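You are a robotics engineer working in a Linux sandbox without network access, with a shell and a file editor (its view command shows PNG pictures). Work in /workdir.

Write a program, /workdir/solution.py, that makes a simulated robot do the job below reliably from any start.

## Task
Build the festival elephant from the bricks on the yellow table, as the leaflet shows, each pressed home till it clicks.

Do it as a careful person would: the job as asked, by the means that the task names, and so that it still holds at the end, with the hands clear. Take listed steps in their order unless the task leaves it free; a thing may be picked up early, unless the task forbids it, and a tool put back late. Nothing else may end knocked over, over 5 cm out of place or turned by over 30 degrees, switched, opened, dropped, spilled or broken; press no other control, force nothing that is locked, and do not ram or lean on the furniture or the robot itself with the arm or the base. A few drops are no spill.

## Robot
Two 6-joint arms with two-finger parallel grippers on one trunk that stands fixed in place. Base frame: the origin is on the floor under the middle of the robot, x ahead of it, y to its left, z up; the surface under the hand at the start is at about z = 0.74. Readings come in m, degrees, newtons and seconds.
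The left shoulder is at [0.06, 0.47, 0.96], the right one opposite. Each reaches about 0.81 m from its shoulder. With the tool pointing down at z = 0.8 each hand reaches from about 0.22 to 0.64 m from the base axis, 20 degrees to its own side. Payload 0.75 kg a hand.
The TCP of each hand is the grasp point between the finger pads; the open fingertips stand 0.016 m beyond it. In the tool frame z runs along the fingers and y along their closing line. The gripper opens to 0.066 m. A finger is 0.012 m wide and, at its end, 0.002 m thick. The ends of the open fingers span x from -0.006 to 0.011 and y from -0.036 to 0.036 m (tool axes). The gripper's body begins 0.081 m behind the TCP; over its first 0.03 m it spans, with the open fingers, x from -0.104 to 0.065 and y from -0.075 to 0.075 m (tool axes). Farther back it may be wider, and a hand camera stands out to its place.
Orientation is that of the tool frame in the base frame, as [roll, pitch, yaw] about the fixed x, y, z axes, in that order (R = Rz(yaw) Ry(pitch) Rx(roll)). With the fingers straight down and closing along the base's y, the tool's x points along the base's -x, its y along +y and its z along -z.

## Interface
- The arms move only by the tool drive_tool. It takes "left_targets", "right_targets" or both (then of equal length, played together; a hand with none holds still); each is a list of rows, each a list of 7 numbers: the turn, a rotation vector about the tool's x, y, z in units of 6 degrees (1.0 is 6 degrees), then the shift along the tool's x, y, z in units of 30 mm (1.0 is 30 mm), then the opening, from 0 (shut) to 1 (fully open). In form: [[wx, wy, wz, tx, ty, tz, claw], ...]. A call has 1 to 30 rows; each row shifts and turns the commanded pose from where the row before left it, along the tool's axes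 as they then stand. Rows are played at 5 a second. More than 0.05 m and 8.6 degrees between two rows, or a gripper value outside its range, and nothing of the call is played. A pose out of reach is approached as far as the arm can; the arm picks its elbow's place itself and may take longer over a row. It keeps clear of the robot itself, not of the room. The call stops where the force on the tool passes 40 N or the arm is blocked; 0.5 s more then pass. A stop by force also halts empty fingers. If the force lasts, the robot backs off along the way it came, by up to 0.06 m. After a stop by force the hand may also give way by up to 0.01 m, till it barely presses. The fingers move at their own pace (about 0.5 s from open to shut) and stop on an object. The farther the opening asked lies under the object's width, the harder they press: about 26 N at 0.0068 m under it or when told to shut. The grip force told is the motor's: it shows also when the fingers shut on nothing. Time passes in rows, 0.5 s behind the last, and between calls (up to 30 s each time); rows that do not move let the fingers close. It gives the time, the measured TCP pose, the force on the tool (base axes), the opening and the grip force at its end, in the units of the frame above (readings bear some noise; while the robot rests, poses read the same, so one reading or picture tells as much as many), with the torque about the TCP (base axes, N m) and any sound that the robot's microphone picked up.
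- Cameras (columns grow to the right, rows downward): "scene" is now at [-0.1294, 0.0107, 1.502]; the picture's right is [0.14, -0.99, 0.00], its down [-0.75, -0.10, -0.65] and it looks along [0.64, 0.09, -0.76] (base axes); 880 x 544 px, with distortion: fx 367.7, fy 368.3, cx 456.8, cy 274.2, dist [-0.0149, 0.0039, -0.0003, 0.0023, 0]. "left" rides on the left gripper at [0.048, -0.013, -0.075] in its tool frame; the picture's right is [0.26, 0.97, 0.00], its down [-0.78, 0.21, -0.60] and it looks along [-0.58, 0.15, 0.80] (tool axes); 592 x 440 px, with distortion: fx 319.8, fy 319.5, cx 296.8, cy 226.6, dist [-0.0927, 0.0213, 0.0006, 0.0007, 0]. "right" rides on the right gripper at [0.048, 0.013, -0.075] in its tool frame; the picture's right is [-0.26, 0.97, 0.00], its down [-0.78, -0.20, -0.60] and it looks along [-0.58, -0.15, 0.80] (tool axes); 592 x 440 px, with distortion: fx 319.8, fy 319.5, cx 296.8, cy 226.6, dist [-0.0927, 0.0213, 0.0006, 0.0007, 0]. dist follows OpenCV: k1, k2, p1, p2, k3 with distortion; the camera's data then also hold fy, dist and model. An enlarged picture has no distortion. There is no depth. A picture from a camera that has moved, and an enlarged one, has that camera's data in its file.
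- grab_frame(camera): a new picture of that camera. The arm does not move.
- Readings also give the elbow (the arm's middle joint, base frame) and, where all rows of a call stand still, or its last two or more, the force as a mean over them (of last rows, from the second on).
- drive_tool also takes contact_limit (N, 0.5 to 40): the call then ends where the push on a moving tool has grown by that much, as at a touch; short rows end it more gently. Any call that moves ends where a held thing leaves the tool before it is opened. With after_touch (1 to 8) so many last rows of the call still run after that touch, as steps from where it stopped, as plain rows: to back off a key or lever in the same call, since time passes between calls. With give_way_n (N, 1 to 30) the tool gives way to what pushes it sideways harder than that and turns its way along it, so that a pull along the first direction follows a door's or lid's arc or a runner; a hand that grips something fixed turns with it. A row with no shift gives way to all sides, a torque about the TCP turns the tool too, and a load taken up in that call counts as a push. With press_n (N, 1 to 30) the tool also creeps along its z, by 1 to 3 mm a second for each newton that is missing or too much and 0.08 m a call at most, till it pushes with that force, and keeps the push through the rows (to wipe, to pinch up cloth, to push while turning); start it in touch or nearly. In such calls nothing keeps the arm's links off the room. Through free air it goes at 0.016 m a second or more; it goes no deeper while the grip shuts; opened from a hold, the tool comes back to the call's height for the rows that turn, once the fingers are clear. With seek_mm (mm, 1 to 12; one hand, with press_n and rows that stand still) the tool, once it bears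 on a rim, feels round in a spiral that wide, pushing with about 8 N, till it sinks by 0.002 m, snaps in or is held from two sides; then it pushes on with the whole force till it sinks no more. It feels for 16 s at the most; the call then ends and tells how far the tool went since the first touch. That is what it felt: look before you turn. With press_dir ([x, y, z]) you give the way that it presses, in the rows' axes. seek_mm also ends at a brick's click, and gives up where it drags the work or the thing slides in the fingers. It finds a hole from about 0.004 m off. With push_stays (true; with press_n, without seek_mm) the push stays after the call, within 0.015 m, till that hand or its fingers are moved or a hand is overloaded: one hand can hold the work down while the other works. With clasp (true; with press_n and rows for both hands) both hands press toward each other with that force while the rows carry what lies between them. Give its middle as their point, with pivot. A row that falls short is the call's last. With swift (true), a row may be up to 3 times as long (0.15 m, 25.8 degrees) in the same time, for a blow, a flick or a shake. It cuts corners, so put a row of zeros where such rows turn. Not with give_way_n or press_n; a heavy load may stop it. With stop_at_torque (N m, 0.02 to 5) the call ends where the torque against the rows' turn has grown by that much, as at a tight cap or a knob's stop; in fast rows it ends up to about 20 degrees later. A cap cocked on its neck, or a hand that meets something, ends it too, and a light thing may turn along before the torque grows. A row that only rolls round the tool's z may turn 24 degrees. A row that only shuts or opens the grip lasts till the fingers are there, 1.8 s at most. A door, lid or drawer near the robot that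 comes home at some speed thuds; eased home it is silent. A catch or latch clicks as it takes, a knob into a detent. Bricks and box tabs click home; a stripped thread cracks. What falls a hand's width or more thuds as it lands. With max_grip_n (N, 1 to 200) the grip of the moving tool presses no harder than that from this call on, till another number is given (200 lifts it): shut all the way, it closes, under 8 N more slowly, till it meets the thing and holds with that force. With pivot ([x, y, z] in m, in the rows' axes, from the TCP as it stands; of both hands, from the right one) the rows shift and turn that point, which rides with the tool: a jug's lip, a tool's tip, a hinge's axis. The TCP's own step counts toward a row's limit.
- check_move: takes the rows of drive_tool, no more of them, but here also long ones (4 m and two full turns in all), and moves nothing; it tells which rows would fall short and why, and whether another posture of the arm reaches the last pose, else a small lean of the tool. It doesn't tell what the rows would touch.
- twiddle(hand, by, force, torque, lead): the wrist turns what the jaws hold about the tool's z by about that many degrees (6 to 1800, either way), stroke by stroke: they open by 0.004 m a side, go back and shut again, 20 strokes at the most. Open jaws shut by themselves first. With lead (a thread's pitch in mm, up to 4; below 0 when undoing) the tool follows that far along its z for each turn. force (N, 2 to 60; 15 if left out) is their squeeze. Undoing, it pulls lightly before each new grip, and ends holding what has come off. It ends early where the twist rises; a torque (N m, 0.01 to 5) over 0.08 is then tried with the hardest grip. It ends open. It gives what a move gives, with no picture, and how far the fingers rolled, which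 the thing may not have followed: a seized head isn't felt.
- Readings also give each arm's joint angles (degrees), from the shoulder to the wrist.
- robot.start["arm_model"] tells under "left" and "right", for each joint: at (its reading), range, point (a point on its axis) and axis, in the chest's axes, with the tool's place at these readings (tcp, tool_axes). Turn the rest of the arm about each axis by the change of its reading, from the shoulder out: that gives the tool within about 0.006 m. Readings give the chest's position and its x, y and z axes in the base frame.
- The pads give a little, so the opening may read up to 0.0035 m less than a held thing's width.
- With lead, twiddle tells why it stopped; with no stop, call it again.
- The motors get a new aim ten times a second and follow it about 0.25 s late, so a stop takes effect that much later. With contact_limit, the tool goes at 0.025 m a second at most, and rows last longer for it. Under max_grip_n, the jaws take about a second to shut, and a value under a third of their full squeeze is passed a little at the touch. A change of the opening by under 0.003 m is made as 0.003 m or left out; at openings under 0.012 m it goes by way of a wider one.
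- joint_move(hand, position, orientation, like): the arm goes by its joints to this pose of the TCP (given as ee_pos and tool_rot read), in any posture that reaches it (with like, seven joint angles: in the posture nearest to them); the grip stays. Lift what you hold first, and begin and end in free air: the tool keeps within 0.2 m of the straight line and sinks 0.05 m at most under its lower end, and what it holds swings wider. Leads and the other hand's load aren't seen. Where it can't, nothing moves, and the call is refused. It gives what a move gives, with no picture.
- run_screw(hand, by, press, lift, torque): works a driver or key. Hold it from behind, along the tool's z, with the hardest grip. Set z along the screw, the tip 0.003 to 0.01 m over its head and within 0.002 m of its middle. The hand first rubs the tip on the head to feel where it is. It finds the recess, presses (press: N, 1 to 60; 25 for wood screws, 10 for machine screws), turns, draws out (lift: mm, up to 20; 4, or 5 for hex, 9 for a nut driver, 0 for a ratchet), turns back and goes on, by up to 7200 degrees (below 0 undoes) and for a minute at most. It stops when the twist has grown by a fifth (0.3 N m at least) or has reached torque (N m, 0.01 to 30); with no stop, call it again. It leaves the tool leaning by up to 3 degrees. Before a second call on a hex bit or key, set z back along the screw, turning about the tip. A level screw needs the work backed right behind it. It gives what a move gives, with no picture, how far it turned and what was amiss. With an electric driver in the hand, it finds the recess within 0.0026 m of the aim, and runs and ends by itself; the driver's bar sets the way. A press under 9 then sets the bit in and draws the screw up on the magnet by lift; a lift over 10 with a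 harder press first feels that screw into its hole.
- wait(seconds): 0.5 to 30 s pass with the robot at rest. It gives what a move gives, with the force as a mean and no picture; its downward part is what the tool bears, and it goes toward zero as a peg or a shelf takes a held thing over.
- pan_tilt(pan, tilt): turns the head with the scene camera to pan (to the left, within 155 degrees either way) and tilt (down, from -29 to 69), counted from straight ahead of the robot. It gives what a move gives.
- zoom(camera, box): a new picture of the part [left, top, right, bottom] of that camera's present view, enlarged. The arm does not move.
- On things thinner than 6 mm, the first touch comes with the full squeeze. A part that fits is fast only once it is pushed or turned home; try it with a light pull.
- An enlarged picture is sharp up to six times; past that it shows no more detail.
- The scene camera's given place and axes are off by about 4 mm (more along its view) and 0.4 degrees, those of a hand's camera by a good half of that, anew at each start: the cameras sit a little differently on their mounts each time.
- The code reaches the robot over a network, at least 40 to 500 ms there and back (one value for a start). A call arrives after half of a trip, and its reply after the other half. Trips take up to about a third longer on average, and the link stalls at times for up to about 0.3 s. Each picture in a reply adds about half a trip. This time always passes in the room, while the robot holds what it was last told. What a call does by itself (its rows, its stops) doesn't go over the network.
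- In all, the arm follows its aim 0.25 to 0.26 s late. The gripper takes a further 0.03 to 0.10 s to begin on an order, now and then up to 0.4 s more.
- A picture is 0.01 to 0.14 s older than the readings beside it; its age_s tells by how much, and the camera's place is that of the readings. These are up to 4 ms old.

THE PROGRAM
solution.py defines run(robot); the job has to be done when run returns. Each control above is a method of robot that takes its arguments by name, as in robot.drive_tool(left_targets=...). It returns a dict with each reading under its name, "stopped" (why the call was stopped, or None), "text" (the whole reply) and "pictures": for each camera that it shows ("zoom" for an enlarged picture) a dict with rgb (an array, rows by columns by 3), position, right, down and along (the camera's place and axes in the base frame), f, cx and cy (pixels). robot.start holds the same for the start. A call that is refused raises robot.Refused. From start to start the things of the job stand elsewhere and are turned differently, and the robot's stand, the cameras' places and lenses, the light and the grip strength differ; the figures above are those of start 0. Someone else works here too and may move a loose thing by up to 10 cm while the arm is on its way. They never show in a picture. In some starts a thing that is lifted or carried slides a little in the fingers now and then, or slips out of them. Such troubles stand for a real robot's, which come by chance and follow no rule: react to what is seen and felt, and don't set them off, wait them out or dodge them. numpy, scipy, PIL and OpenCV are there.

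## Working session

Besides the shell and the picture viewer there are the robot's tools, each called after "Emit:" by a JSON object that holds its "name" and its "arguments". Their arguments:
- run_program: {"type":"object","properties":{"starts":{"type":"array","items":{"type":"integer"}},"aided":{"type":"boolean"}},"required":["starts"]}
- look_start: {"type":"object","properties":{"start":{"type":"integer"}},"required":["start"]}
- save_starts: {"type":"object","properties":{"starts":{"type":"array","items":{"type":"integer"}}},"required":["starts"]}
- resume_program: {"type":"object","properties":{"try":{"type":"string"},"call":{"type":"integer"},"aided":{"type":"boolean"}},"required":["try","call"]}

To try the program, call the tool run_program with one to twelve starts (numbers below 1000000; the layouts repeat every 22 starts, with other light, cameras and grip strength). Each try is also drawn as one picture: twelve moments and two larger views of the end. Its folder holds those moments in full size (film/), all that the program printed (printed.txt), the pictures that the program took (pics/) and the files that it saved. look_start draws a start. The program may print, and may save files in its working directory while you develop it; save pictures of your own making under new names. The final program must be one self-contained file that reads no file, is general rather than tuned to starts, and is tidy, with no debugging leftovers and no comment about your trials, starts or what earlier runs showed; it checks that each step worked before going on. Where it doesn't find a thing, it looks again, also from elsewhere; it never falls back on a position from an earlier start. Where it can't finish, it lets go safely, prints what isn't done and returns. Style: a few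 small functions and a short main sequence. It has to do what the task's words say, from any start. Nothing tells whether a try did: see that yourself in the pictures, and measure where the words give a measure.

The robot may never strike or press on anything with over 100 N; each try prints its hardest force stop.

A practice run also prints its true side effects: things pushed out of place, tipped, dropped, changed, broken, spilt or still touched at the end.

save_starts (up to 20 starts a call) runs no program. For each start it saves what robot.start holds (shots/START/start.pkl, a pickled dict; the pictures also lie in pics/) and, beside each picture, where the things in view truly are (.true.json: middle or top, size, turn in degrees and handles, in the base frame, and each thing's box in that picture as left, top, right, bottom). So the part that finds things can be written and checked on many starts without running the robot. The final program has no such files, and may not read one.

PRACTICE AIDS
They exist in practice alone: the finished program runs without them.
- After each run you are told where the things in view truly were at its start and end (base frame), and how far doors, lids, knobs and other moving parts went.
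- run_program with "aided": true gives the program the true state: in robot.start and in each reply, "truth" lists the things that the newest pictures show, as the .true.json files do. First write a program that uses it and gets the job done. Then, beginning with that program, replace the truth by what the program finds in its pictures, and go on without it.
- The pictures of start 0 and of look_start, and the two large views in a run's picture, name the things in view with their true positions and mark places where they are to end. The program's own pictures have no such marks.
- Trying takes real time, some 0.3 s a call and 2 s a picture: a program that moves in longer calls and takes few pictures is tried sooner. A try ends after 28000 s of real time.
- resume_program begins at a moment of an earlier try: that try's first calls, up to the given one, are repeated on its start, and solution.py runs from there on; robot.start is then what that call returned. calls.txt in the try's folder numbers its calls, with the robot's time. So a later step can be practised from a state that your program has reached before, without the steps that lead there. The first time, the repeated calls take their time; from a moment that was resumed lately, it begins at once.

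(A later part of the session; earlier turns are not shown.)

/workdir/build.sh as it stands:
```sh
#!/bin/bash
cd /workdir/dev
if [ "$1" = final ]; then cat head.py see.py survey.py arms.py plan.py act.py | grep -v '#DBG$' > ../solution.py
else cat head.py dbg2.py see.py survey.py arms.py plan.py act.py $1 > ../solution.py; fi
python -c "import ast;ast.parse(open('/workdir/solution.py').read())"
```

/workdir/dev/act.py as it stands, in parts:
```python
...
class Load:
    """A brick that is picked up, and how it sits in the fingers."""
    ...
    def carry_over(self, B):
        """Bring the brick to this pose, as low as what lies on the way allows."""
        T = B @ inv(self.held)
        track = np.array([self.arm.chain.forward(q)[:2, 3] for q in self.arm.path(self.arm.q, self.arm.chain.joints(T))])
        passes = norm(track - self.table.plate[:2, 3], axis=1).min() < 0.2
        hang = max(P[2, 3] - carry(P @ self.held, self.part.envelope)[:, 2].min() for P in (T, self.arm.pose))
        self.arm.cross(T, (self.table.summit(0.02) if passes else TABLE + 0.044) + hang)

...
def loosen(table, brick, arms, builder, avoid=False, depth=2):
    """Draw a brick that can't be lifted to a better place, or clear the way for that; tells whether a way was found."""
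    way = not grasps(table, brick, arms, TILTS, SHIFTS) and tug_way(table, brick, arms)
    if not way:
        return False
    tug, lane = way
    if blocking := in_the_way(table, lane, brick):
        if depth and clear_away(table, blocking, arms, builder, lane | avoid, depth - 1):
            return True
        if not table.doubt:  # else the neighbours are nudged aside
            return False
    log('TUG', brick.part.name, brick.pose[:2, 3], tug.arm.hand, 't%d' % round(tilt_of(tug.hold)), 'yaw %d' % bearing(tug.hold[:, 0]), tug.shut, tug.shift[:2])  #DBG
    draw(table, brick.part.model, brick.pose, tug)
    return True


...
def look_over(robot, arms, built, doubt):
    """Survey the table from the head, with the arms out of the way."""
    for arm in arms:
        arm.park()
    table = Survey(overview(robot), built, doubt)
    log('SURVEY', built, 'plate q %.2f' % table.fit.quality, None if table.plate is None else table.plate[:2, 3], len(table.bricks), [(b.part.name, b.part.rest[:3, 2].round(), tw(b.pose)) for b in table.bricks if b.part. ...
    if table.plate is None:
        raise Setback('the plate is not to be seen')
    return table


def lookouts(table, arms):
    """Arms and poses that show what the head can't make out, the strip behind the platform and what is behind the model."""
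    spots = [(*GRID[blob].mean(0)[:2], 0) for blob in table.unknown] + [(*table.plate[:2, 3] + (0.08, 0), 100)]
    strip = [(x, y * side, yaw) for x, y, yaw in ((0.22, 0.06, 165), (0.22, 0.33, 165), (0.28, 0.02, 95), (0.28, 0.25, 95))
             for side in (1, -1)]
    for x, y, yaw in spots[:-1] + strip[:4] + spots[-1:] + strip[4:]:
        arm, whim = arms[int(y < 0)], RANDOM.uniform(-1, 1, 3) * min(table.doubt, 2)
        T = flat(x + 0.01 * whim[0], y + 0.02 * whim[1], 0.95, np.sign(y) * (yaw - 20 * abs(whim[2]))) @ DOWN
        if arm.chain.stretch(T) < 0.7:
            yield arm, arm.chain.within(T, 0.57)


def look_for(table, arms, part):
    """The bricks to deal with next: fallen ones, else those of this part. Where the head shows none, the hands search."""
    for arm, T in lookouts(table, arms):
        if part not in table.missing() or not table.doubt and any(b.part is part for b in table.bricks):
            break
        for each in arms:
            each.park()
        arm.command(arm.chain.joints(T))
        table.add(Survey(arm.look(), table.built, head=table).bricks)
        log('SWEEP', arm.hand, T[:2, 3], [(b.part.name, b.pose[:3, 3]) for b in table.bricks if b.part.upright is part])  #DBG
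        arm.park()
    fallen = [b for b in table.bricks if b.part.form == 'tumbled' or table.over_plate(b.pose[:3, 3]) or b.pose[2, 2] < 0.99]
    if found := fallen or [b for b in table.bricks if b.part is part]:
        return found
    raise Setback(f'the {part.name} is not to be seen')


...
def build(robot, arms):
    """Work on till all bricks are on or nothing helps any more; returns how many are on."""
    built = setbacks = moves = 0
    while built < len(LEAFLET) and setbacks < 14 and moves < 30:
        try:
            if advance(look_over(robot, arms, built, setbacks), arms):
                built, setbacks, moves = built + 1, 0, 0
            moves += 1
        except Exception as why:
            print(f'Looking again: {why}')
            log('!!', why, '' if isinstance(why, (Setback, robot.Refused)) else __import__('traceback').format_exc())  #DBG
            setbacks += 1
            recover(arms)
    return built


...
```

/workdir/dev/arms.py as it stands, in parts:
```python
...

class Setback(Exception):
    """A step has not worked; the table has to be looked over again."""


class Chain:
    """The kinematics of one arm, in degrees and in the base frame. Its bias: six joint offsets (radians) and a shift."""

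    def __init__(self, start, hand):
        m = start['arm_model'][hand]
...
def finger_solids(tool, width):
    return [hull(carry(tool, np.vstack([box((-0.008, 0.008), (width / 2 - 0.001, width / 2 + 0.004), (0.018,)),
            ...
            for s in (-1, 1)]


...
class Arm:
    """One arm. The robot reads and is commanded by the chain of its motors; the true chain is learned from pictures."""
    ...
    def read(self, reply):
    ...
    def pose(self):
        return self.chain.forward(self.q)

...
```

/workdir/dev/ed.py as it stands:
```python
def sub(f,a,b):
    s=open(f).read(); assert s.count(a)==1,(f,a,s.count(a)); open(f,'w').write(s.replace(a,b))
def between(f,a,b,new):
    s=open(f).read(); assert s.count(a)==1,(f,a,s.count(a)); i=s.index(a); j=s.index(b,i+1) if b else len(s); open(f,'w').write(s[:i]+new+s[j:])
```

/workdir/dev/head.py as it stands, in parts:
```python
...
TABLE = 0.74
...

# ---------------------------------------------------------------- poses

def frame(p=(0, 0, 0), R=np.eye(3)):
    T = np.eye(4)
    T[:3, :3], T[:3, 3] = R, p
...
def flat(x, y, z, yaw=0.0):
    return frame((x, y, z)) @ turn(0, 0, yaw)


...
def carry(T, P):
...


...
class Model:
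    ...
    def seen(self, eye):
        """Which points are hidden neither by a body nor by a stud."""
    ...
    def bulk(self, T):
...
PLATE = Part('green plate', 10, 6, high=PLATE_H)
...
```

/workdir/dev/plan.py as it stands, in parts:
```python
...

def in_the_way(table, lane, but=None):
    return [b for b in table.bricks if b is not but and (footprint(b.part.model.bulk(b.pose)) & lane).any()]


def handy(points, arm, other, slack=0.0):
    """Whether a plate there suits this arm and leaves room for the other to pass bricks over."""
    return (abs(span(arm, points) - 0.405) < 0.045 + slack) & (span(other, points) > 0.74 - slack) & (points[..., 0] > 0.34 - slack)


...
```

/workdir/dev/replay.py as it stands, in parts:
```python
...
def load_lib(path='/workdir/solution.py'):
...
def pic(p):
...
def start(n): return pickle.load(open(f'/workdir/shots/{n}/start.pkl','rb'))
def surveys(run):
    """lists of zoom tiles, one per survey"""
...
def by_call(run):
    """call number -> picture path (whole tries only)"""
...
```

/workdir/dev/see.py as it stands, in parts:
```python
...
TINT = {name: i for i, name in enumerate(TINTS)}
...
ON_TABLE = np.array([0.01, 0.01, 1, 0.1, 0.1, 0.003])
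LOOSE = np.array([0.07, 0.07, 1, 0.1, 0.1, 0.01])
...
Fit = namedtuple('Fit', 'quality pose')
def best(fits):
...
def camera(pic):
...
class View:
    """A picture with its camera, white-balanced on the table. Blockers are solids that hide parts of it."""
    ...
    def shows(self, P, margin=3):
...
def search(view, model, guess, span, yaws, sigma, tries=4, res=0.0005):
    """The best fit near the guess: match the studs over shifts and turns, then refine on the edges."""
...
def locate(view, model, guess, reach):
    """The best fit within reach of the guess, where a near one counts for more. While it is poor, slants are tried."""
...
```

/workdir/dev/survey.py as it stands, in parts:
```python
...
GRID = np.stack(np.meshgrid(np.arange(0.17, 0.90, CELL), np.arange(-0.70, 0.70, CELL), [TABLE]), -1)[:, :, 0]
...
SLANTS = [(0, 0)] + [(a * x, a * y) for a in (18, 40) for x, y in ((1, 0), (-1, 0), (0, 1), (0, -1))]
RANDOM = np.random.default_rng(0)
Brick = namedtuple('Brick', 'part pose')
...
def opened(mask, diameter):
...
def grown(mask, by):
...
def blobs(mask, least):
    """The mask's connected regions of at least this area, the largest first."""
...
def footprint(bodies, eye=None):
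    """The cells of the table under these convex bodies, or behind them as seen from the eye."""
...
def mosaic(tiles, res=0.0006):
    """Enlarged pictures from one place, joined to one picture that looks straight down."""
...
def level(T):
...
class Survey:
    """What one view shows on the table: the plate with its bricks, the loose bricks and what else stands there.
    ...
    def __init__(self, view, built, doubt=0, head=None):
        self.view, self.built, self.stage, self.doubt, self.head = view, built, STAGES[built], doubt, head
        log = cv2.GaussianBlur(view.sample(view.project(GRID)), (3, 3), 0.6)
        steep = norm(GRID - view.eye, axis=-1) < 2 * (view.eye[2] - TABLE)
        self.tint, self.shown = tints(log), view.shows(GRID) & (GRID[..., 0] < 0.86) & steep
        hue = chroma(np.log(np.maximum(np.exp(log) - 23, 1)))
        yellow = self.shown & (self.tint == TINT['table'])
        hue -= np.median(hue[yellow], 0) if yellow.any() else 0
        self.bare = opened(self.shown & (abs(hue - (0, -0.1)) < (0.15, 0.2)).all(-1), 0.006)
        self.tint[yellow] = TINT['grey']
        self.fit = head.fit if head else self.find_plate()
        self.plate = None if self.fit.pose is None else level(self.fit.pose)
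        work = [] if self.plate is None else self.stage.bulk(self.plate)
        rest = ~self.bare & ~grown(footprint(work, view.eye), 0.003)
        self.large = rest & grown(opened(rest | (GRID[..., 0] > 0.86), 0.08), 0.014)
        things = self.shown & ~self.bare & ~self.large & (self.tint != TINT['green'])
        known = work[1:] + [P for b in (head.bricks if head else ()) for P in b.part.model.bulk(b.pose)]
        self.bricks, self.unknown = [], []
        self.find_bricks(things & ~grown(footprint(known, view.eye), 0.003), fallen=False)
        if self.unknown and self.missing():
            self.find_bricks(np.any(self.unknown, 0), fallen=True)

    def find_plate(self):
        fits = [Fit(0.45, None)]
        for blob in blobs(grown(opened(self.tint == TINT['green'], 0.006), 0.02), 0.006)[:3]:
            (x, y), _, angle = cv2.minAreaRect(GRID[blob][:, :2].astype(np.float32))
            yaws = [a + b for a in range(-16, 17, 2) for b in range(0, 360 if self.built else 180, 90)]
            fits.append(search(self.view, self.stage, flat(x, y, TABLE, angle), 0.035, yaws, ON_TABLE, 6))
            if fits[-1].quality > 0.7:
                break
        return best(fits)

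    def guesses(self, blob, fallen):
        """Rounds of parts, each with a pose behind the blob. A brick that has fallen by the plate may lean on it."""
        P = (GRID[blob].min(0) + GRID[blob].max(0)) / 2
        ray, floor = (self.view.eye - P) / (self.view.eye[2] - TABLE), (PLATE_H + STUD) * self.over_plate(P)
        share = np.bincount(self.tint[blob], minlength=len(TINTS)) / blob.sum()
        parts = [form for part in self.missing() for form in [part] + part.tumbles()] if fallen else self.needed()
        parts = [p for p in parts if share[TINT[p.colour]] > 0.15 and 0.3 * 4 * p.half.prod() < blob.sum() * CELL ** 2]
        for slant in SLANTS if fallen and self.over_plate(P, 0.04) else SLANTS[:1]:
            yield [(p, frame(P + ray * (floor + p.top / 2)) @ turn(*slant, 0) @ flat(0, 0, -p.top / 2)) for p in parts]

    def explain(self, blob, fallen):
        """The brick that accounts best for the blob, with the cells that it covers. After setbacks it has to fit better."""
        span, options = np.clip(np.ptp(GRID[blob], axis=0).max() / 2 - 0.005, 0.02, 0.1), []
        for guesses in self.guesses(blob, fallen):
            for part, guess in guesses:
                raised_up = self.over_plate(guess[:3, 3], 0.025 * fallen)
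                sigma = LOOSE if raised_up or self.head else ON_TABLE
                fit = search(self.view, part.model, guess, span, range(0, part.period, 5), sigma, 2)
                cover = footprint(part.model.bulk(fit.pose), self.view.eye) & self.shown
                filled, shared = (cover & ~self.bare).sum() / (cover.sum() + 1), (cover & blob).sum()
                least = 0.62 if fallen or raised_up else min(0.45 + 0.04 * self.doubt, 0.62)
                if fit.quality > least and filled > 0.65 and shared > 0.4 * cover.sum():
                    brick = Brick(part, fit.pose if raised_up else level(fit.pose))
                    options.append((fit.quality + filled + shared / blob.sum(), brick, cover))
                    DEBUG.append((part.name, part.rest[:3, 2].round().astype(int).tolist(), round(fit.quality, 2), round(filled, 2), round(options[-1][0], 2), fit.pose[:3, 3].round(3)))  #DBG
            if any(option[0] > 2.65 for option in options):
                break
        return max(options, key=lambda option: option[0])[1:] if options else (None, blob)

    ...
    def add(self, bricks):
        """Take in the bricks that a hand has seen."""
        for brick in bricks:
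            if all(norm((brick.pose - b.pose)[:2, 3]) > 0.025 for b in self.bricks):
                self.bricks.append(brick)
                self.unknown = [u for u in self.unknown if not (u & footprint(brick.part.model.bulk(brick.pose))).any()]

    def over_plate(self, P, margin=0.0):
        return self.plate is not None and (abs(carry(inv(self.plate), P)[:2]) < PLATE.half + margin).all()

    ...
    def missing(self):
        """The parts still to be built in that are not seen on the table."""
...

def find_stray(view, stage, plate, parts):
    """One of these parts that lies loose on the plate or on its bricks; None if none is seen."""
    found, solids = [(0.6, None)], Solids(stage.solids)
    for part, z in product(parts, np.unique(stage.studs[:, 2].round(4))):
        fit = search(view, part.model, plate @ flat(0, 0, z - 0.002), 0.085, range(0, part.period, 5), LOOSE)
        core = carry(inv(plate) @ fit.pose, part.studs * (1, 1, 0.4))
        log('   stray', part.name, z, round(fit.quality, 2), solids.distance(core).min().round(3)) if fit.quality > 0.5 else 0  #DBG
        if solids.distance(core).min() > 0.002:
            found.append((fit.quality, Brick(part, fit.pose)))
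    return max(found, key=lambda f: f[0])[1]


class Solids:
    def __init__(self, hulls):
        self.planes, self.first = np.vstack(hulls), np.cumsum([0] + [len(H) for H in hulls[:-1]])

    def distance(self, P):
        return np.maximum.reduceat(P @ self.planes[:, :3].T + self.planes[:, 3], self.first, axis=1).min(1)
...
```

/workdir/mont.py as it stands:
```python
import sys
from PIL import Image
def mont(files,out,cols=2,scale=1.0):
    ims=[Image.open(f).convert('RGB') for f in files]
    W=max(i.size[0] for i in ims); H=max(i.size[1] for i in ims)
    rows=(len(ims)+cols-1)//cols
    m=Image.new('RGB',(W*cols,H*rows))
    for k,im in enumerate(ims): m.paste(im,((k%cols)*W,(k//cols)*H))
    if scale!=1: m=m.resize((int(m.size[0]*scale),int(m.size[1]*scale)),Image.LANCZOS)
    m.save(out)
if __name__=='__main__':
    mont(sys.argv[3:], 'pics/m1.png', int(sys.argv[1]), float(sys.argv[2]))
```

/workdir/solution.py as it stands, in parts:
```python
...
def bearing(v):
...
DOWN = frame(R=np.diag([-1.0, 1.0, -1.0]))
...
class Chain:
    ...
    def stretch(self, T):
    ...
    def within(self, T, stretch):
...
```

View /workdir/pics/m1.png

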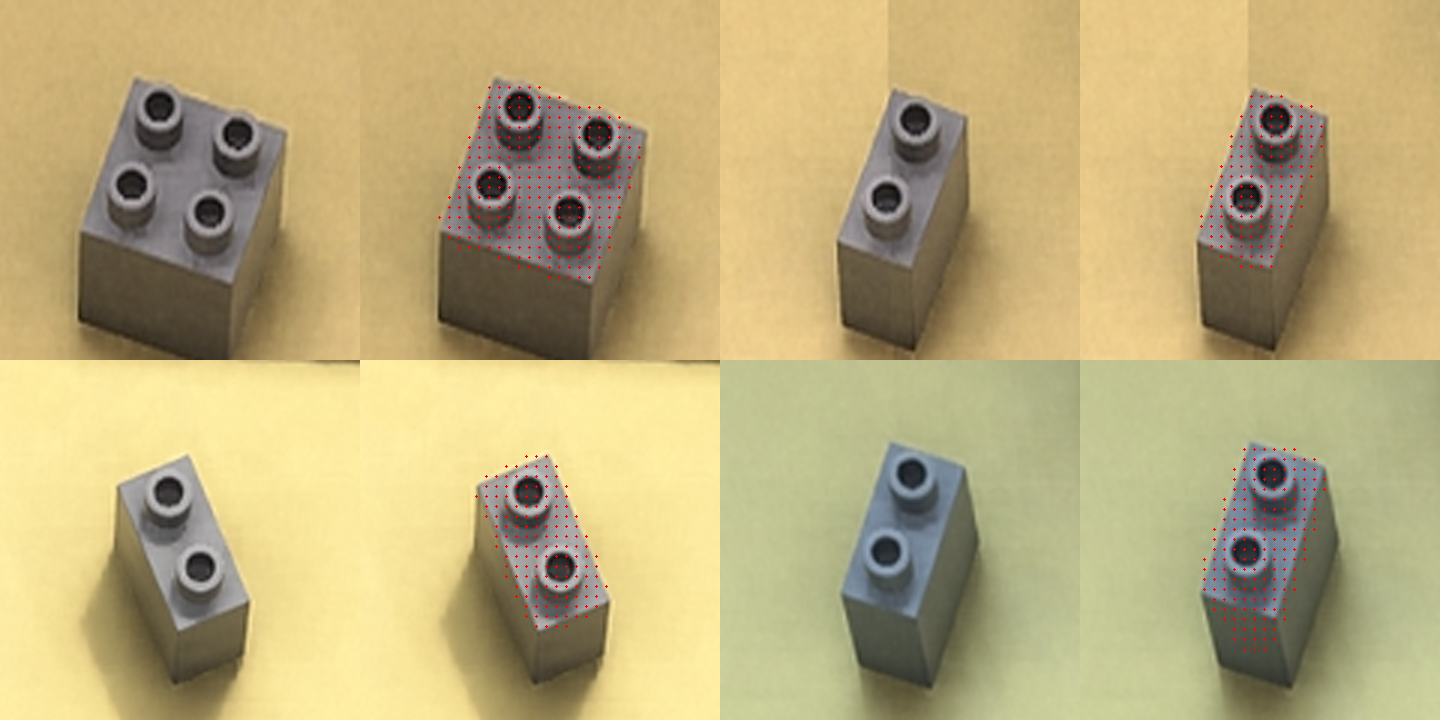

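```bash
cd /workdir/dev && cat > e62.py <<'EOF'
from ed import *
sub('survey.py','''        self.fit = head.fit if head else self.find_plate()
        self.plate = None if self.fit.pose is None else level(self.fit.pose)
        work = [] if self.plate is None else self.stage.bulk(self.plate)
''','''        self.fit = self.refit_plate() if head else self.find_plate()
        self.plate, work = level(self.fit.pose), self.stage.bulk(self.fit.pose)
''')
between('survey.py','    def find_plate(self):','    def guesses(','''    def find_plate(self):
        fits = [Fit(0.45, None)]
        for blob in blobs(grown(opened(self.tint == TINT['green'], 0.006), 0.02), 0.006)[:3]:
            (x, y), _, angle = cv2.minAreaRect(GRID[blob][:, :2].astype(np.float32))
            yaws = [a + b for a in range(-16, 17, 2) for b in range(0, 360 if self.built else 180, 90)]
            fits.append(search(self.view, self.stage, flat(x, y, TABLE, angle), 0.035, yaws, ON_TABLE, 6))
            if fits[-1].quality > 0.7:
                break
        if best(fits).pose is None:
            raise Setback('the plate is not to be seen')
        return best(fits)

    def refit_plate(self):
        """The plate as a hand's camera shows it, whose own place is less sure than the head's."""
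        fits = [Fit(0.55, self.head.plate)]
        if self.view.shows(carry(self.head.plate, PLATE.studs)).mean() > 0.5:
            fits.append(locate(self.view, self.stage, self.head.plate, 0.025))
        return best(fits)

''')
between('survey.py','''                cover = footprint(part.model.bulk(fit.pose), self.view.eye) & self.shown''','''                    brick = Brick(part, fit.pose if''','''                cover = footprint(part.model.bulk(fit.pose), self.view.eye) & self.shown
                filled, shared = (cover & ~self.bare).sum() / (cover.sum() + 1), (cover & blob).sum()
                least = 0.62 if fallen or raised_up else min(0.45 + 0.04 * self.doubt, 0.62)
                if fit.quality > least and shared > 0.35 * cover.sum() and self.loose(part, fit.pose):
''')
sub('survey.py','''    def over_plate(self, P, margin=0.0):
        return self.plate is not None and (abs''','''    def loose(self, part, T):
        """Whether a brick at this pose is surely none of those that are built in."""
        return clear_of(self.stage, part, inv(self.fit.pose) @ T, 0.002 if self.fit.quality > 0.6 else 0.025)

    def over_plate(self, P, margin=0.0):
        return (abs''')
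between('survey.py','def find_stray(','class Solids','''def clear_of(stage, part, T, margin):
    """Whether the core of a brick at this pose in the plate's frame lies outside all that is built."""
    core = (part.envelope + (0, 0, part.top / 2)) / 2
    return Solids(stage.solids).distance(carry(T, core)).min() > margin


def find_stray(view, stage, plate, parts):
    """One of these parts that lies loose on the plate or on its bricks; None if none is seen."""
    found = [(0.6, None)]
    for part, z in product(parts, np.unique(stage.studs[:, 2].round(4))):
        fit = search(view, part.model, plate @ flat(0, 0, z - 0.002), 0.085, range(0, part.period, 5), LOOSE)
        log('   stray', part.name, z, round(fit.quality, 2), clear_of(stage, part, inv(plate) @ fit.pose, 0.002)) if fit.quality > 0.5 else 0  #DBG
        if clear_of(stage, part, inv(plate) @ fit.pose, 0.002):
            found.append((fit.quality, Brick(part, fit.pose)))
    return max(found, key=lambda f: f[0])[1]


''')
sub('arms.py','''class Setback(Exception):
    """A step has not worked; the table has to be looked over again."""


''','')
sub('head.py','''

# ---------------------------------------------------------------- poses
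''','''

class Setback(Exception):
    """A step has not worked; the table has to be looked over again."""


# ---------------------------------------------------------------- poses
''')
sub('act.py','''    if table.plate is None:
        raise Setback('the plate is not to be seen')
''','')
sub('act.py','None if table.plate is None else table.plate[:2, 3]','table.plate[:2, 3]')
EOF
python e62.py && cd .. && ./build.sh && grep -h "stray" runs/039*/log.txt runs/036*/log.txt | cut -c1-80 | awk '{print $4,$5,$6,$7,$8}' | sort | uniq -c; cd dev; cat > t52.py <<'EOF'
from replay import *
import time
L=load_lib(); np.set_printoptions(precision=3,suppress=True,linewidth=200)
L.log=lambda *a:0
for run in sys.argv[1:]:
    log=open(f'/workdir/runs/{run}/log.txt').read()
    rows=re.findall(r'\[(\d+) \d+s\] SURVEY (\d+) plate q \S+ \[.*?\] (\d+)',log)
    out=[]
    for (c,b,n),tiles in zip(rows,surveys(run)):
        v=L.mosaic([pic(p) for p in tiles]); t0=time.time(); S=L.Survey(v,int(b))
        odd=[(x.part.name,x.part.rest[:3,2].round().tolist()) for x in S.bricks if x.part.form=='tumbled' or x.pose[2,3]!=L.TABLE]
        if S.missing() or S.unknown or odd or len(S.bricks)!=11-int(b): out.append((c,b,[p.name for p in S.missing()],len(S.unknown),odd,len(S.bricks),round(time.time()-t0)))
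    print(run,len(rows),out,flush=True)
EOF
export OMP_NUM_THREADS=1; (python t52.py 039_start14 039_start17 039_start9 039_start12 > /tmp/a.txt 2>&1 &  python t52.py 039_start15 039_start10 039_start13 039_start16 > /tmp/b.txt 2>&1; wait); cat /tmp/a.txt /tmp/b.txt
```

```text
      1 blue 2x2 0.0107 0.81 0.032
      1 blue 2x2 0.0299 0.59 0.023
      1 blue 2x2 0.0491 0.54 -0.006
      1 blue 2x2 0.0683 0.6 -0.008
      1 grey 1x2 0.0107 0.51 -0.006
      1 grey 1x2 0.0107 0.52 -0.005
      1 grey 1x2 0.0107 0.52 -0.006
      1 grey 1x2 0.0107 0.53 -0.006
      2 grey 1x2 0.0107 0.72 -0.007
      1 grey 1x2 0.0107 0.73 -0.007
      1 grey 1x2 0.0107 0.76 -0.007
      2 grey 1x2 0.0107 0.77 -0.007
      1 grey 1x2 0.0107 0.79 -0.007
      1 grey 1x2 0.0107 0.8 -0.007
      1 grey 1x2 0.0299 0.5 -0.0
      2 grey 1x2 0.0299 0.71 -0.007
      1 grey 1x2 0.0299 0.76 -0.007
      2 grey 1x2 0.0299 0.77 -0.007
      2 grey 1x2 0.0299 0.78 -0.007
      2 grey 2x2 0.0107 0.89 -0.008
      1 grey 2x2 0.0107 0.9 -0.008
      2 grey 2x2 0.0299 0.89 -0.008
      1 grey 2x2 0.0299 0.9 -0.008
      2 orange round 0.0107 0.6 -0.008
      1 orange round 0.0107 0.62 -0.008
      1 orange round 0.0107 0.65 -0.008
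      1 orange round 0.0107 0.67 -0.008
      1 orange round 0.0107 0.7 -0.008
      1 orange round 0.0299 0.6 -0.008
      1 orange round 0.0299 0.62 -0.008
      1 orange round 0.0299 0.63 -0.004
      2 orange round 0.0299 0.63 -0.008
      1 orange round 0.0299 0.64 -0.008
      1 orange round 0.0299 0.68 -0.008
      1 orange round 0.0299 0.7 -0.008
      1 orange round 0.0491 0.6 -0.008
      1 orange round 0.0491 0.62 -0.008
      1 orange round 0.0491 0.63 -0.007
      1 orange round 0.0491 0.64 -0.008
      1 orange round 0.0491 0.66 -0.008
      1 orange round 0.0491 0.69 -0.008
      2 orange round 0.0683 0.5 -0.008
      1 orange round 0.0683 0.51 -0.008
      1 orange round 0.0683 0.54 -0.009
      1 orange round 0.0683 0.61 -0.008
      1 orange round 0.0683 0.64 -0.008
      1 orange round 0.0875 0.51 0.0
      1 orange round 0.0875 0.59 -0.002
      1 orange round 0.0875 0.62 -0.003
039_start14 26 []
039_start17 21 []
039_start9 21 [('12', '0', [], 1, [], 11, 6), ('41', '0', [], 1, [], 11, 5), ('67', '0', [], 1, [], 11, 5), ('87', '0', [], 1, [], 11, 6), ('129', '1', [], 1, [], 10, 6), ('145', '1', [], 1, [], 10, 6), ('171', '1', [], 1, [], 10, 6), ('208', '2', [], 1, [], 9, 5), ('252', '3', [], 1, [], 8, 3), ('320', '4', [], 1, [], 7, 3), ('367', '5', [], 1, [], 6, 2), ('394', '5', [], 1, [], 6, 2), ('449', '6', [], 1, [], 5, 2), ('511', '7', [], 1, [], 4, 2), ('561', '8', [], 1, [], 3, 2), ('591', '8', [], 1, [], 3, 2), ('635', '9', [], 1, [], 2, 1), ('668', '9', [], 1, [], 2, 2), ('708', '10', [], 1, [], 1, 2), ('735', '10', [], 1, [], 1, 2), ('772', '11', [], 1, [], 0, 2)]
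039_start12 18 []
039_start15 26 [('694', '9', [], 0, [('tumbled blue 2x2', [0.0, -0.0, -1.0])], 2, 11), ('721', '9', [], 0, [('tumbled blue 2x2', [-1.0, 0.0, 0.0])], 2, 13)]
039_start10 26 []
039_start13 23 []
039_start16 25 []
```

```bash
cd /workdir && grep -B3 -A6 "stray blue 2x2 0.0107" runs/039*/log.txt runs/036*/log.txt | cut -c1-200; python summ.py 039_start10 039_start19 039_start9 | cut -c1-160 | grep -v "^[0-9]* RELAY.* G s[0-9]*$" | sed 's/<unk[^>]*>//g'
```

```text
runs/039_start19/log.txt-[735 1022s] press 13 [ 1.9 -0.2 14.9]
runs/039_start19/log.txt-[751 1061s] SURVEY 9 plate q 0.83 [0.434 0.239] 1 [] unknown [array([0.526, 0.322])]
runs/039_start19/log.txt-[753 1069s] sight green plate 0.76 (1.7 -0.1 -0.2 | 0.3 -0.2 0.2)
runs/039_start19/log.txt:[754 1070s]    stray blue 2x2 0.0107 0.81 0.032
runs/039_start19/log.txt-[754 1070s]    stray blue 2x2 0.0299 0.59 0.023
runs/039_start19/log.txt-[754 1071s]    stray blue 2x2 0.0491 0.54 -0.006
runs/039_start19/log.txt-[754 1071s]    stray blue 2x2 0.0683 0.6 -0.008
runs/039_start19/log.txt-[754 1071s] STRAY blue 2x2 (70.3 -91.2 -65.7 | -0.2 0.2 60.0)
runs/039_start19/log.txt-[754 1073s] TUG blue 2x2 [0.508 0.305] left t0 yaw -160 True [0.05  0.049]
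runs/039_start19/log.txt-[757 1076s] sight blue 2x2 0.75 (-2.8 -2.9 2.3 | 0.1 0.1 0.2)
== 039_start10

12 RELAY 2x2 [.458 -.344] roll 0 right t0 [.33 -.348]: s84 s84 s81 G
38 PLATE right [.526 -.123] t-12 [-.056 -.177]: s91 s9
60 PUT 0 2x2 right [.329 -.346]: s86 s84 s8 s82 G...Lp.*p
97 TUG 2x2 [.64 -.072] right t-40 yaw 110 True [-.082 -.101]: s8
147 PUT 1 2x2 right [.49 -.139]: s85 s82 s82 G...Lp.*p
181 RELAY 2x6 [.463 .224] roll 0 left t0 [.314 .004]: s87
   183 !! a thing seems to have moved
225 PUT 2 2x6 right [.303 .008]: s91 s87 s85 G......Lp.p.p.*p
301 PUT 3 slope right [.342 -.01 ]: s74 s76 s76 G......Lp.*p
374 PUT 4 1x2 right [.345 -.013]: s79 s78 s77 G....L*p
439 PUT 5 red 2x4 right [.607 -.43 ]: s9 s86 s86 G......Lp.pp*p s84
487 PUT 6 2x4 right [.392 -.114]: s82 s82 s81 G...Lp.p.*p s85
526 PUT 7 pink 2x4 right [.344 -.217]: s87 s85 s8 s81 G......Lp.*p
602 PUT 8 slope right [.346 -.016]: s79 s78 s75 G....Lp.*p
641 TUG blue 2x2 [.669 .095] left t-40 yaw 99 True [-.077 .104]: s8
692 PUT 9 blue 2x2 right [.378 -.032]: s89 s86 s86 G...Lp.*p
727 TUG orange round [.727 -.202] right t-40 yaw 110 True [-.127 .028]: s75
778 PUT 10 orange round right [.492 -.139]: s84 s84 s81 G.....Lp.*p
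== 039_start19

12 RELAY 2x2 [.412 .108] roll 0 left t0 [.33 .036]: s83
   14 !! a thing seems to have moved
28 RELAY 2x2 [.412 .108] roll 0 left t0 [.33 .036]: s82 s81 s77 G
54 PLATE left [.53 -.041] t-34 [-.1 .301]: s84 s89
76 PUT 0 2x2 left [.333 .034]: s81 s82 s81 G.....Lp.*p
116 RELAY 2x2 [.441 -.225] roll 0 right t0 [.33 .004]: s84 s02
   120 !! the grey 2x2 is not where it was seen
165 PUT 1 2x2 left [.321 .009]: s85 s83 s81 G.....Lp.*p
233 PUT 2 2x6 left [.587 .405]: s86 s86 s85 G...Lp...Lp.p.*p s84
281 PUT 3 slope left [.315 .248]: s8 s81 s77 G....Lp.....Lp....Lp.p.p*p s82
353 PUT 4 1x2 left [.358 .104]: s82 s83 s82 G....Lp.*p
420 PUT 5 red 2x4 left [.306 -.005]: s86 s86 s84 G....Lp.p.*p
489 PUT 6 2x4 left [.329 .013]: s83 s81 s82 G....Lp.p...Lp...Lp....Lp...Lp.p*p
573 TUG pink 2x4 [.59 -.25] right t0 yaw 180 True [-.007 -.034]: s85
624 PUT 7 pink 2x4 left [.313 -.005]: s89 s85 s83 G...Lp.*p
694 PUT 8 slope left [.444 .097]: s78 s8 s76 G....Lp..Lp.p...Lp.*p  s76
754 STRAY blue 2x2 (7.3 -91.2 -65.7 | -.2 .2 6.0):
754 TUG blue 2x2 [.508 .305] left t0 yaw -160 True [.05 .049]: s75 s77
778 PUT 9 blue 2x2 left [.556 .351]: s89 s85 s84 s85 s85 s84 G....Lp.*p
825 TUG orange round [.661 -.103] right t-40 yaw 140 True [-.09 -.093]: s77
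876 PUT 10 orange round left [.362 .028]: s82 s84 s79 G...Lp.*p
== 039_start9
 
12 RELAY slope [.407 .318] roll 0 left t0 [.346 .372]: s8 s81 s78 s76 G 
41 RELAY 2x2 [.512 .191] roll 0 left t0 [.362 .18 ]: s83 s8 s79 G 
67 PLATE left [.642 .199] t-24 [-.172 .181]: s89  s9
89 PUT 0 2x2 left [.363 .181]: s83 s84 s82 G.....Lp.*p 
129 RELAY 2x2 [.557 -.224] roll 0 right t0 [.314 .004]: s85
   131 !! a thing seems to have moved 
145 RELAY 2x2 [.557 -.224] roll 0 right t0 [.314 .004]: s85 s84 s81 G  s88
173 PUT 1 2x2 left [.319 -.001]: s83 s82 s8 G...Lp.*p  s88
210 PUT 2 2x6 left [.299 .275]: s86 s86 s84 s84 G....Lp.p.*p  s83
254 PUT 3 slope left [.349 .371]: s81 s77 s76 s74 G....Lp...Lp....Lp.p.*p  s83
322 PUT 4 1x2 left [.39 .266]: s8 s81 s78 G....Lp..Lp.*p 
367 RELAY red 2x4 [.486 -.216] roll 0 right t0 [.314 .004]: s87 s86 s84 G  s82
396 PUT 5 red 2x4 left [.322 .002]: s88 s87 s86 G...Lp....Lp.p.ppp*p  s82
451 PUT 6 2x4 left [.419 .064]: s83 s82 s79 G...Lp..Lp...Lp..Lp.p*p  s85
513 PUT 7 pink 2x4 left [.444 .19 ]: s87 s85 s81 G.....Lp..Lp.*p 
561 RELAY slope [.571 -.029] roll 0 right t-37 [.426 .084]: s76 s75 s76 s76 G  s79
593 PUT 8 slope left [.433 .082]: s83 s81 s82 G.....Lp.*p 
635 RELAY blue 2x2 [.677 .436] roll 0 left t-20 [.586 .532]: s81 s81 s81 s82 s81 G  s77
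670 PUT 9 blue 2x2 left [.582 .53 ]: s89 s89 s86 G....Lp.*p 
708 RELAY orange round [.406 -.052] roll 0 right t0 [.33 .004]: s82 s83 s78 G  s77
737 PUT 10 orange round left [.332 -. ]: s84 s84 s81 G...Lp.*p 
```

```bash
cd /workdir && for r in runs/03[0-5]*; do echo $r $(ls $r/pics 2>/dev/null | wc -l); done; du -sh runs; df -h . | tail -1; cd dev; cat > t53.py <<'EOF'
from replay import *
import time
L=load_lib(); np.set_printoptions(precision=3,suppress=True,linewidth=200)
L.log=lambda *a:0
run='039_start14'; B=by_call(run); S0=start(14)
class R: start=S0
arms={h:L.Arm(R,h) for h in ('left','right')}
log=open(f'/workdir/runs/{run}/log.txt').read()
head=None
for c,kind,b in re.findall(r'\[(\d+) \d+s\] (SURVEY|SWEEP) (\w+)',log):
    c=int(c)
    if kind=='SURVEY': last=(c,int(b)); head=None; continue
    if not (130<c<170 or c>440): continue
    if head is None:
        head=L.Survey(L.mosaic([pic(B[k]) for k in range(last[0]-7,last[0]+1)]),last[1])
        head.bricks=[x for x in head.bricks if x.part.name not in('grey 1x2','grey 2x2')]
    p=pic(B[c]); a=arms[b]; T=L.camera(p)@np.linalg.inv(a.mount)
    t0=time.time(); S=L.Survey(L.View(p,L.finger_solids(T,0.066)),last[1],head=head)
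    print(c,b,round(S.fit.quality,2),[(x.part.name,x.pose[:3,3]) for x in S.bricks],len(S.unknown),round(time.time()-t0),flush=True)
EOF
python t53.py
```

```text
runs/030_start4 0
runs/031_start1 0
runs/031_start18 0
runs/031_start4 0
runs/032_start18 0
runs/033_start18 0
runs/034_start18 0
runs/035_start4 0
2.1G	runs
/dev/vda        252G  3.6G   78G   5% /
139 left 0.55 [] 0 0
143 left 0.55 [] 0 0
146 right 0.55 [] 0 0
149 left 0.55 [] 0 0
152 right 0.55 [] 0 0
155 right 0.79 [] 2 171
158 left 0.55 [] 1 19
161 right 0.55 [('grey 1x2', array([ 0.332, -0.164,  0.74 ]))] 1 0
164 left 0.55 [] 0 0
167 right 0.55 [] 2 244
464 left 0.55 [] 0 0
468 left 0.55 [] 0 0
471 right 0.55 [] 0 0
474 left 0.55 [] 0 0
477 right 0.55 [] 0 0
480 right 0.72 [] 1 9
523 left 0.55 [] 0 0
527 left 0.55 [] 0 0
530 right 0.55 [] 0 0
533 left 0.55 [] 0 0
536 right 0.55 [] 0 0
539 right 0.73 [] 5 70
563 left 0.55 [('grey 1x2', array([0.543, 0.036, 0.74 ]))] 1 0
599 right 0.77 [('grey 1x2', array([ 0.431, -0.102,  0.74 ]))] 0 1
```

```bash
cd /workdir/dev && python - <<'EOF'
from replay import *
B=by_call('039_start14')
import subprocess
subprocess.run(['python','mont.py','3','0.7']+[B[k] for k in (139,155,167,229,539,563)],cwd='/workdir')
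EOF
```

```text
(no output)
```

View /workdir/pics/m1.png

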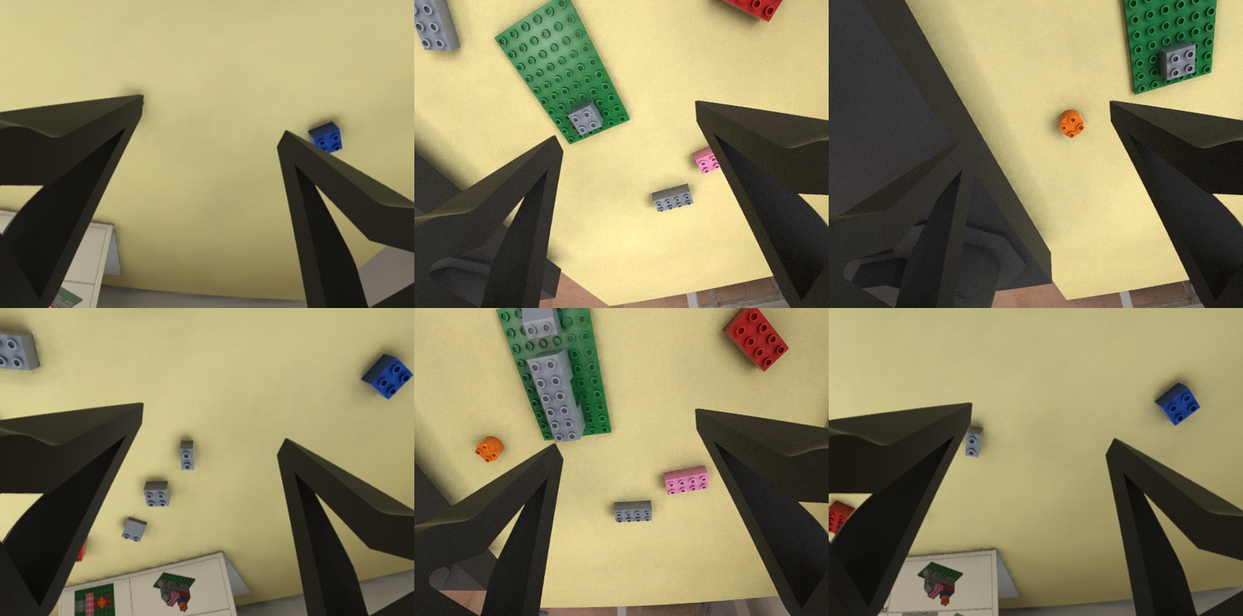

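```bash
cd /workdir/dev && cat > e63.py <<'EOF'
from ed import *
between('act.py','def lookouts(','def look_for(','''def lookouts(table, arms):
    """Arms and poses that show what the head can't make out, the strip behind the platform and what is behind the model."""
    spots, (x, y) = [GRID[blob].mean(0) for blob in table.unknown], table.plate[:2, 3]
    views = [(*P[:2], bearing(P - arms[int(P[1] < 0)].chain.shoulder)) for P in spots]
    views += [(0.22, side * out, side * 165) for out in (0.06, 0.33) for side in (1, -1)]
    views += [(x + 0.06, y - 0.03 * np.sign(y), 100 * np.sign(y))]
    views += [(0.28, side * out, side * 95) for out in (0.02, 0.25) for side in (1, -1)]
    for x, y, yaw in views:
        arm, whim = arms[int(y < 0)], RANDOM.uniform(-1, 1, 3) * min(table.doubt, 2)
        T = flat(x + 0.01 * whim[0], y + 0.02 * whim[1], 0.95, yaw - 15 * abs(whim[2]) * np.sign(y)) @ DOWN
        if arm.chain.stretch(T) < 0.76:
            yield arm, arm.chain.within(T, 0.57)


''')
sub('survey.py','''        for slant in SLANTS if fallen and self.over_plate(P, 0.04) else SLANTS[:1]:''','''        for slant in SLANTS if fallen and self.over_plate(P, 0.04) and self.fit.quality > 0.6 else SLANTS[:1]:''')
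between('survey.py','''            if all(norm((brick.pose - b.pose)''','''    def loose(''','''            cells = footprint(brick.part.model.bulk(brick.pose))
            if not self.bricks_on(opened(cells, 0.008)):
                self.bricks.append(brick)
                self.unknown = [u for u in self.unknown if not (u & grown(cells, 0.01)).any()]

    def bricks_on(self, cells, but=None):
        return [b for b in self.bricks if b is not but and (footprint(b.part.model.bulk(b.pose)) & cells).any()]

''')
sub('survey.py','opened(cells, 0.008)','cells')
between('plan.py','def in_the_way(','def handy(','')
import re
for f in ('plan.py','act.py'):
    s=open(f).read(); s=s.replace('in_the_way(table, ','table.bricks_on('); open(f,'w').write(s)
EOF
python e63.py && cat > r10.py <<'EOF'

_drive, _carry = Arm.drive, Load.carry_over
DROP = dict(rng=None, on=False, done=set(), steps=None)
def drive(self, rows, **how):
    if DROP['on'] and len(rows) >= 6:
        DROP['on'] = False
        k = int(DROP['rng'].integers(max(4, len(rows) - 8), len(rows)))
        rows = list(rows) + [np.zeros(6)] * 2
        rows = [[float(v) for v in row] + [0.0 if i < k else 0.8] for i, row in enumerate(rows[:k + 2])]
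        self.read(self.robot.drive_tool(**{self.hand + '_targets': rows}))
        self.aim = self.q
        raise Setback('TEST DROP row %d at %s' % (k, self.pose[:3, 3]))
    return _drive(self, rows, **how)
def carry_over(self, B):
    n = self.table.built
    if self.table.over_plate(B[:3, 3]) and n in DROP['steps'] and n not in DROP['done']:
        DROP['done'].add(n); DROP['on'] = True
    try:
        _carry(self, B)
    finally:
        DROP['on'] = False
Arm.drive, Load.carry_over = drive, carry_over
_run = run
def run(robot):
    DROP['rng'] = np.random.default_rng(int(robot.start['pictures']['scene']['rgb'].sum()) % 100000)
    DROP['steps'] = set(DROP['rng'].choice(11, 4, replace=False).tolist())
    _run(robot)
EOF
cd .. && ./build.sh r10.py && sed -i 's/setbacks < 14/setbacks < 6/' solution.py && cd dev && timeout 500 python sim.py 4 | tail -3; grep -c "TEST DROP" ../solution.py
```

```text
4 OK 17 2s TUG-40
1
```

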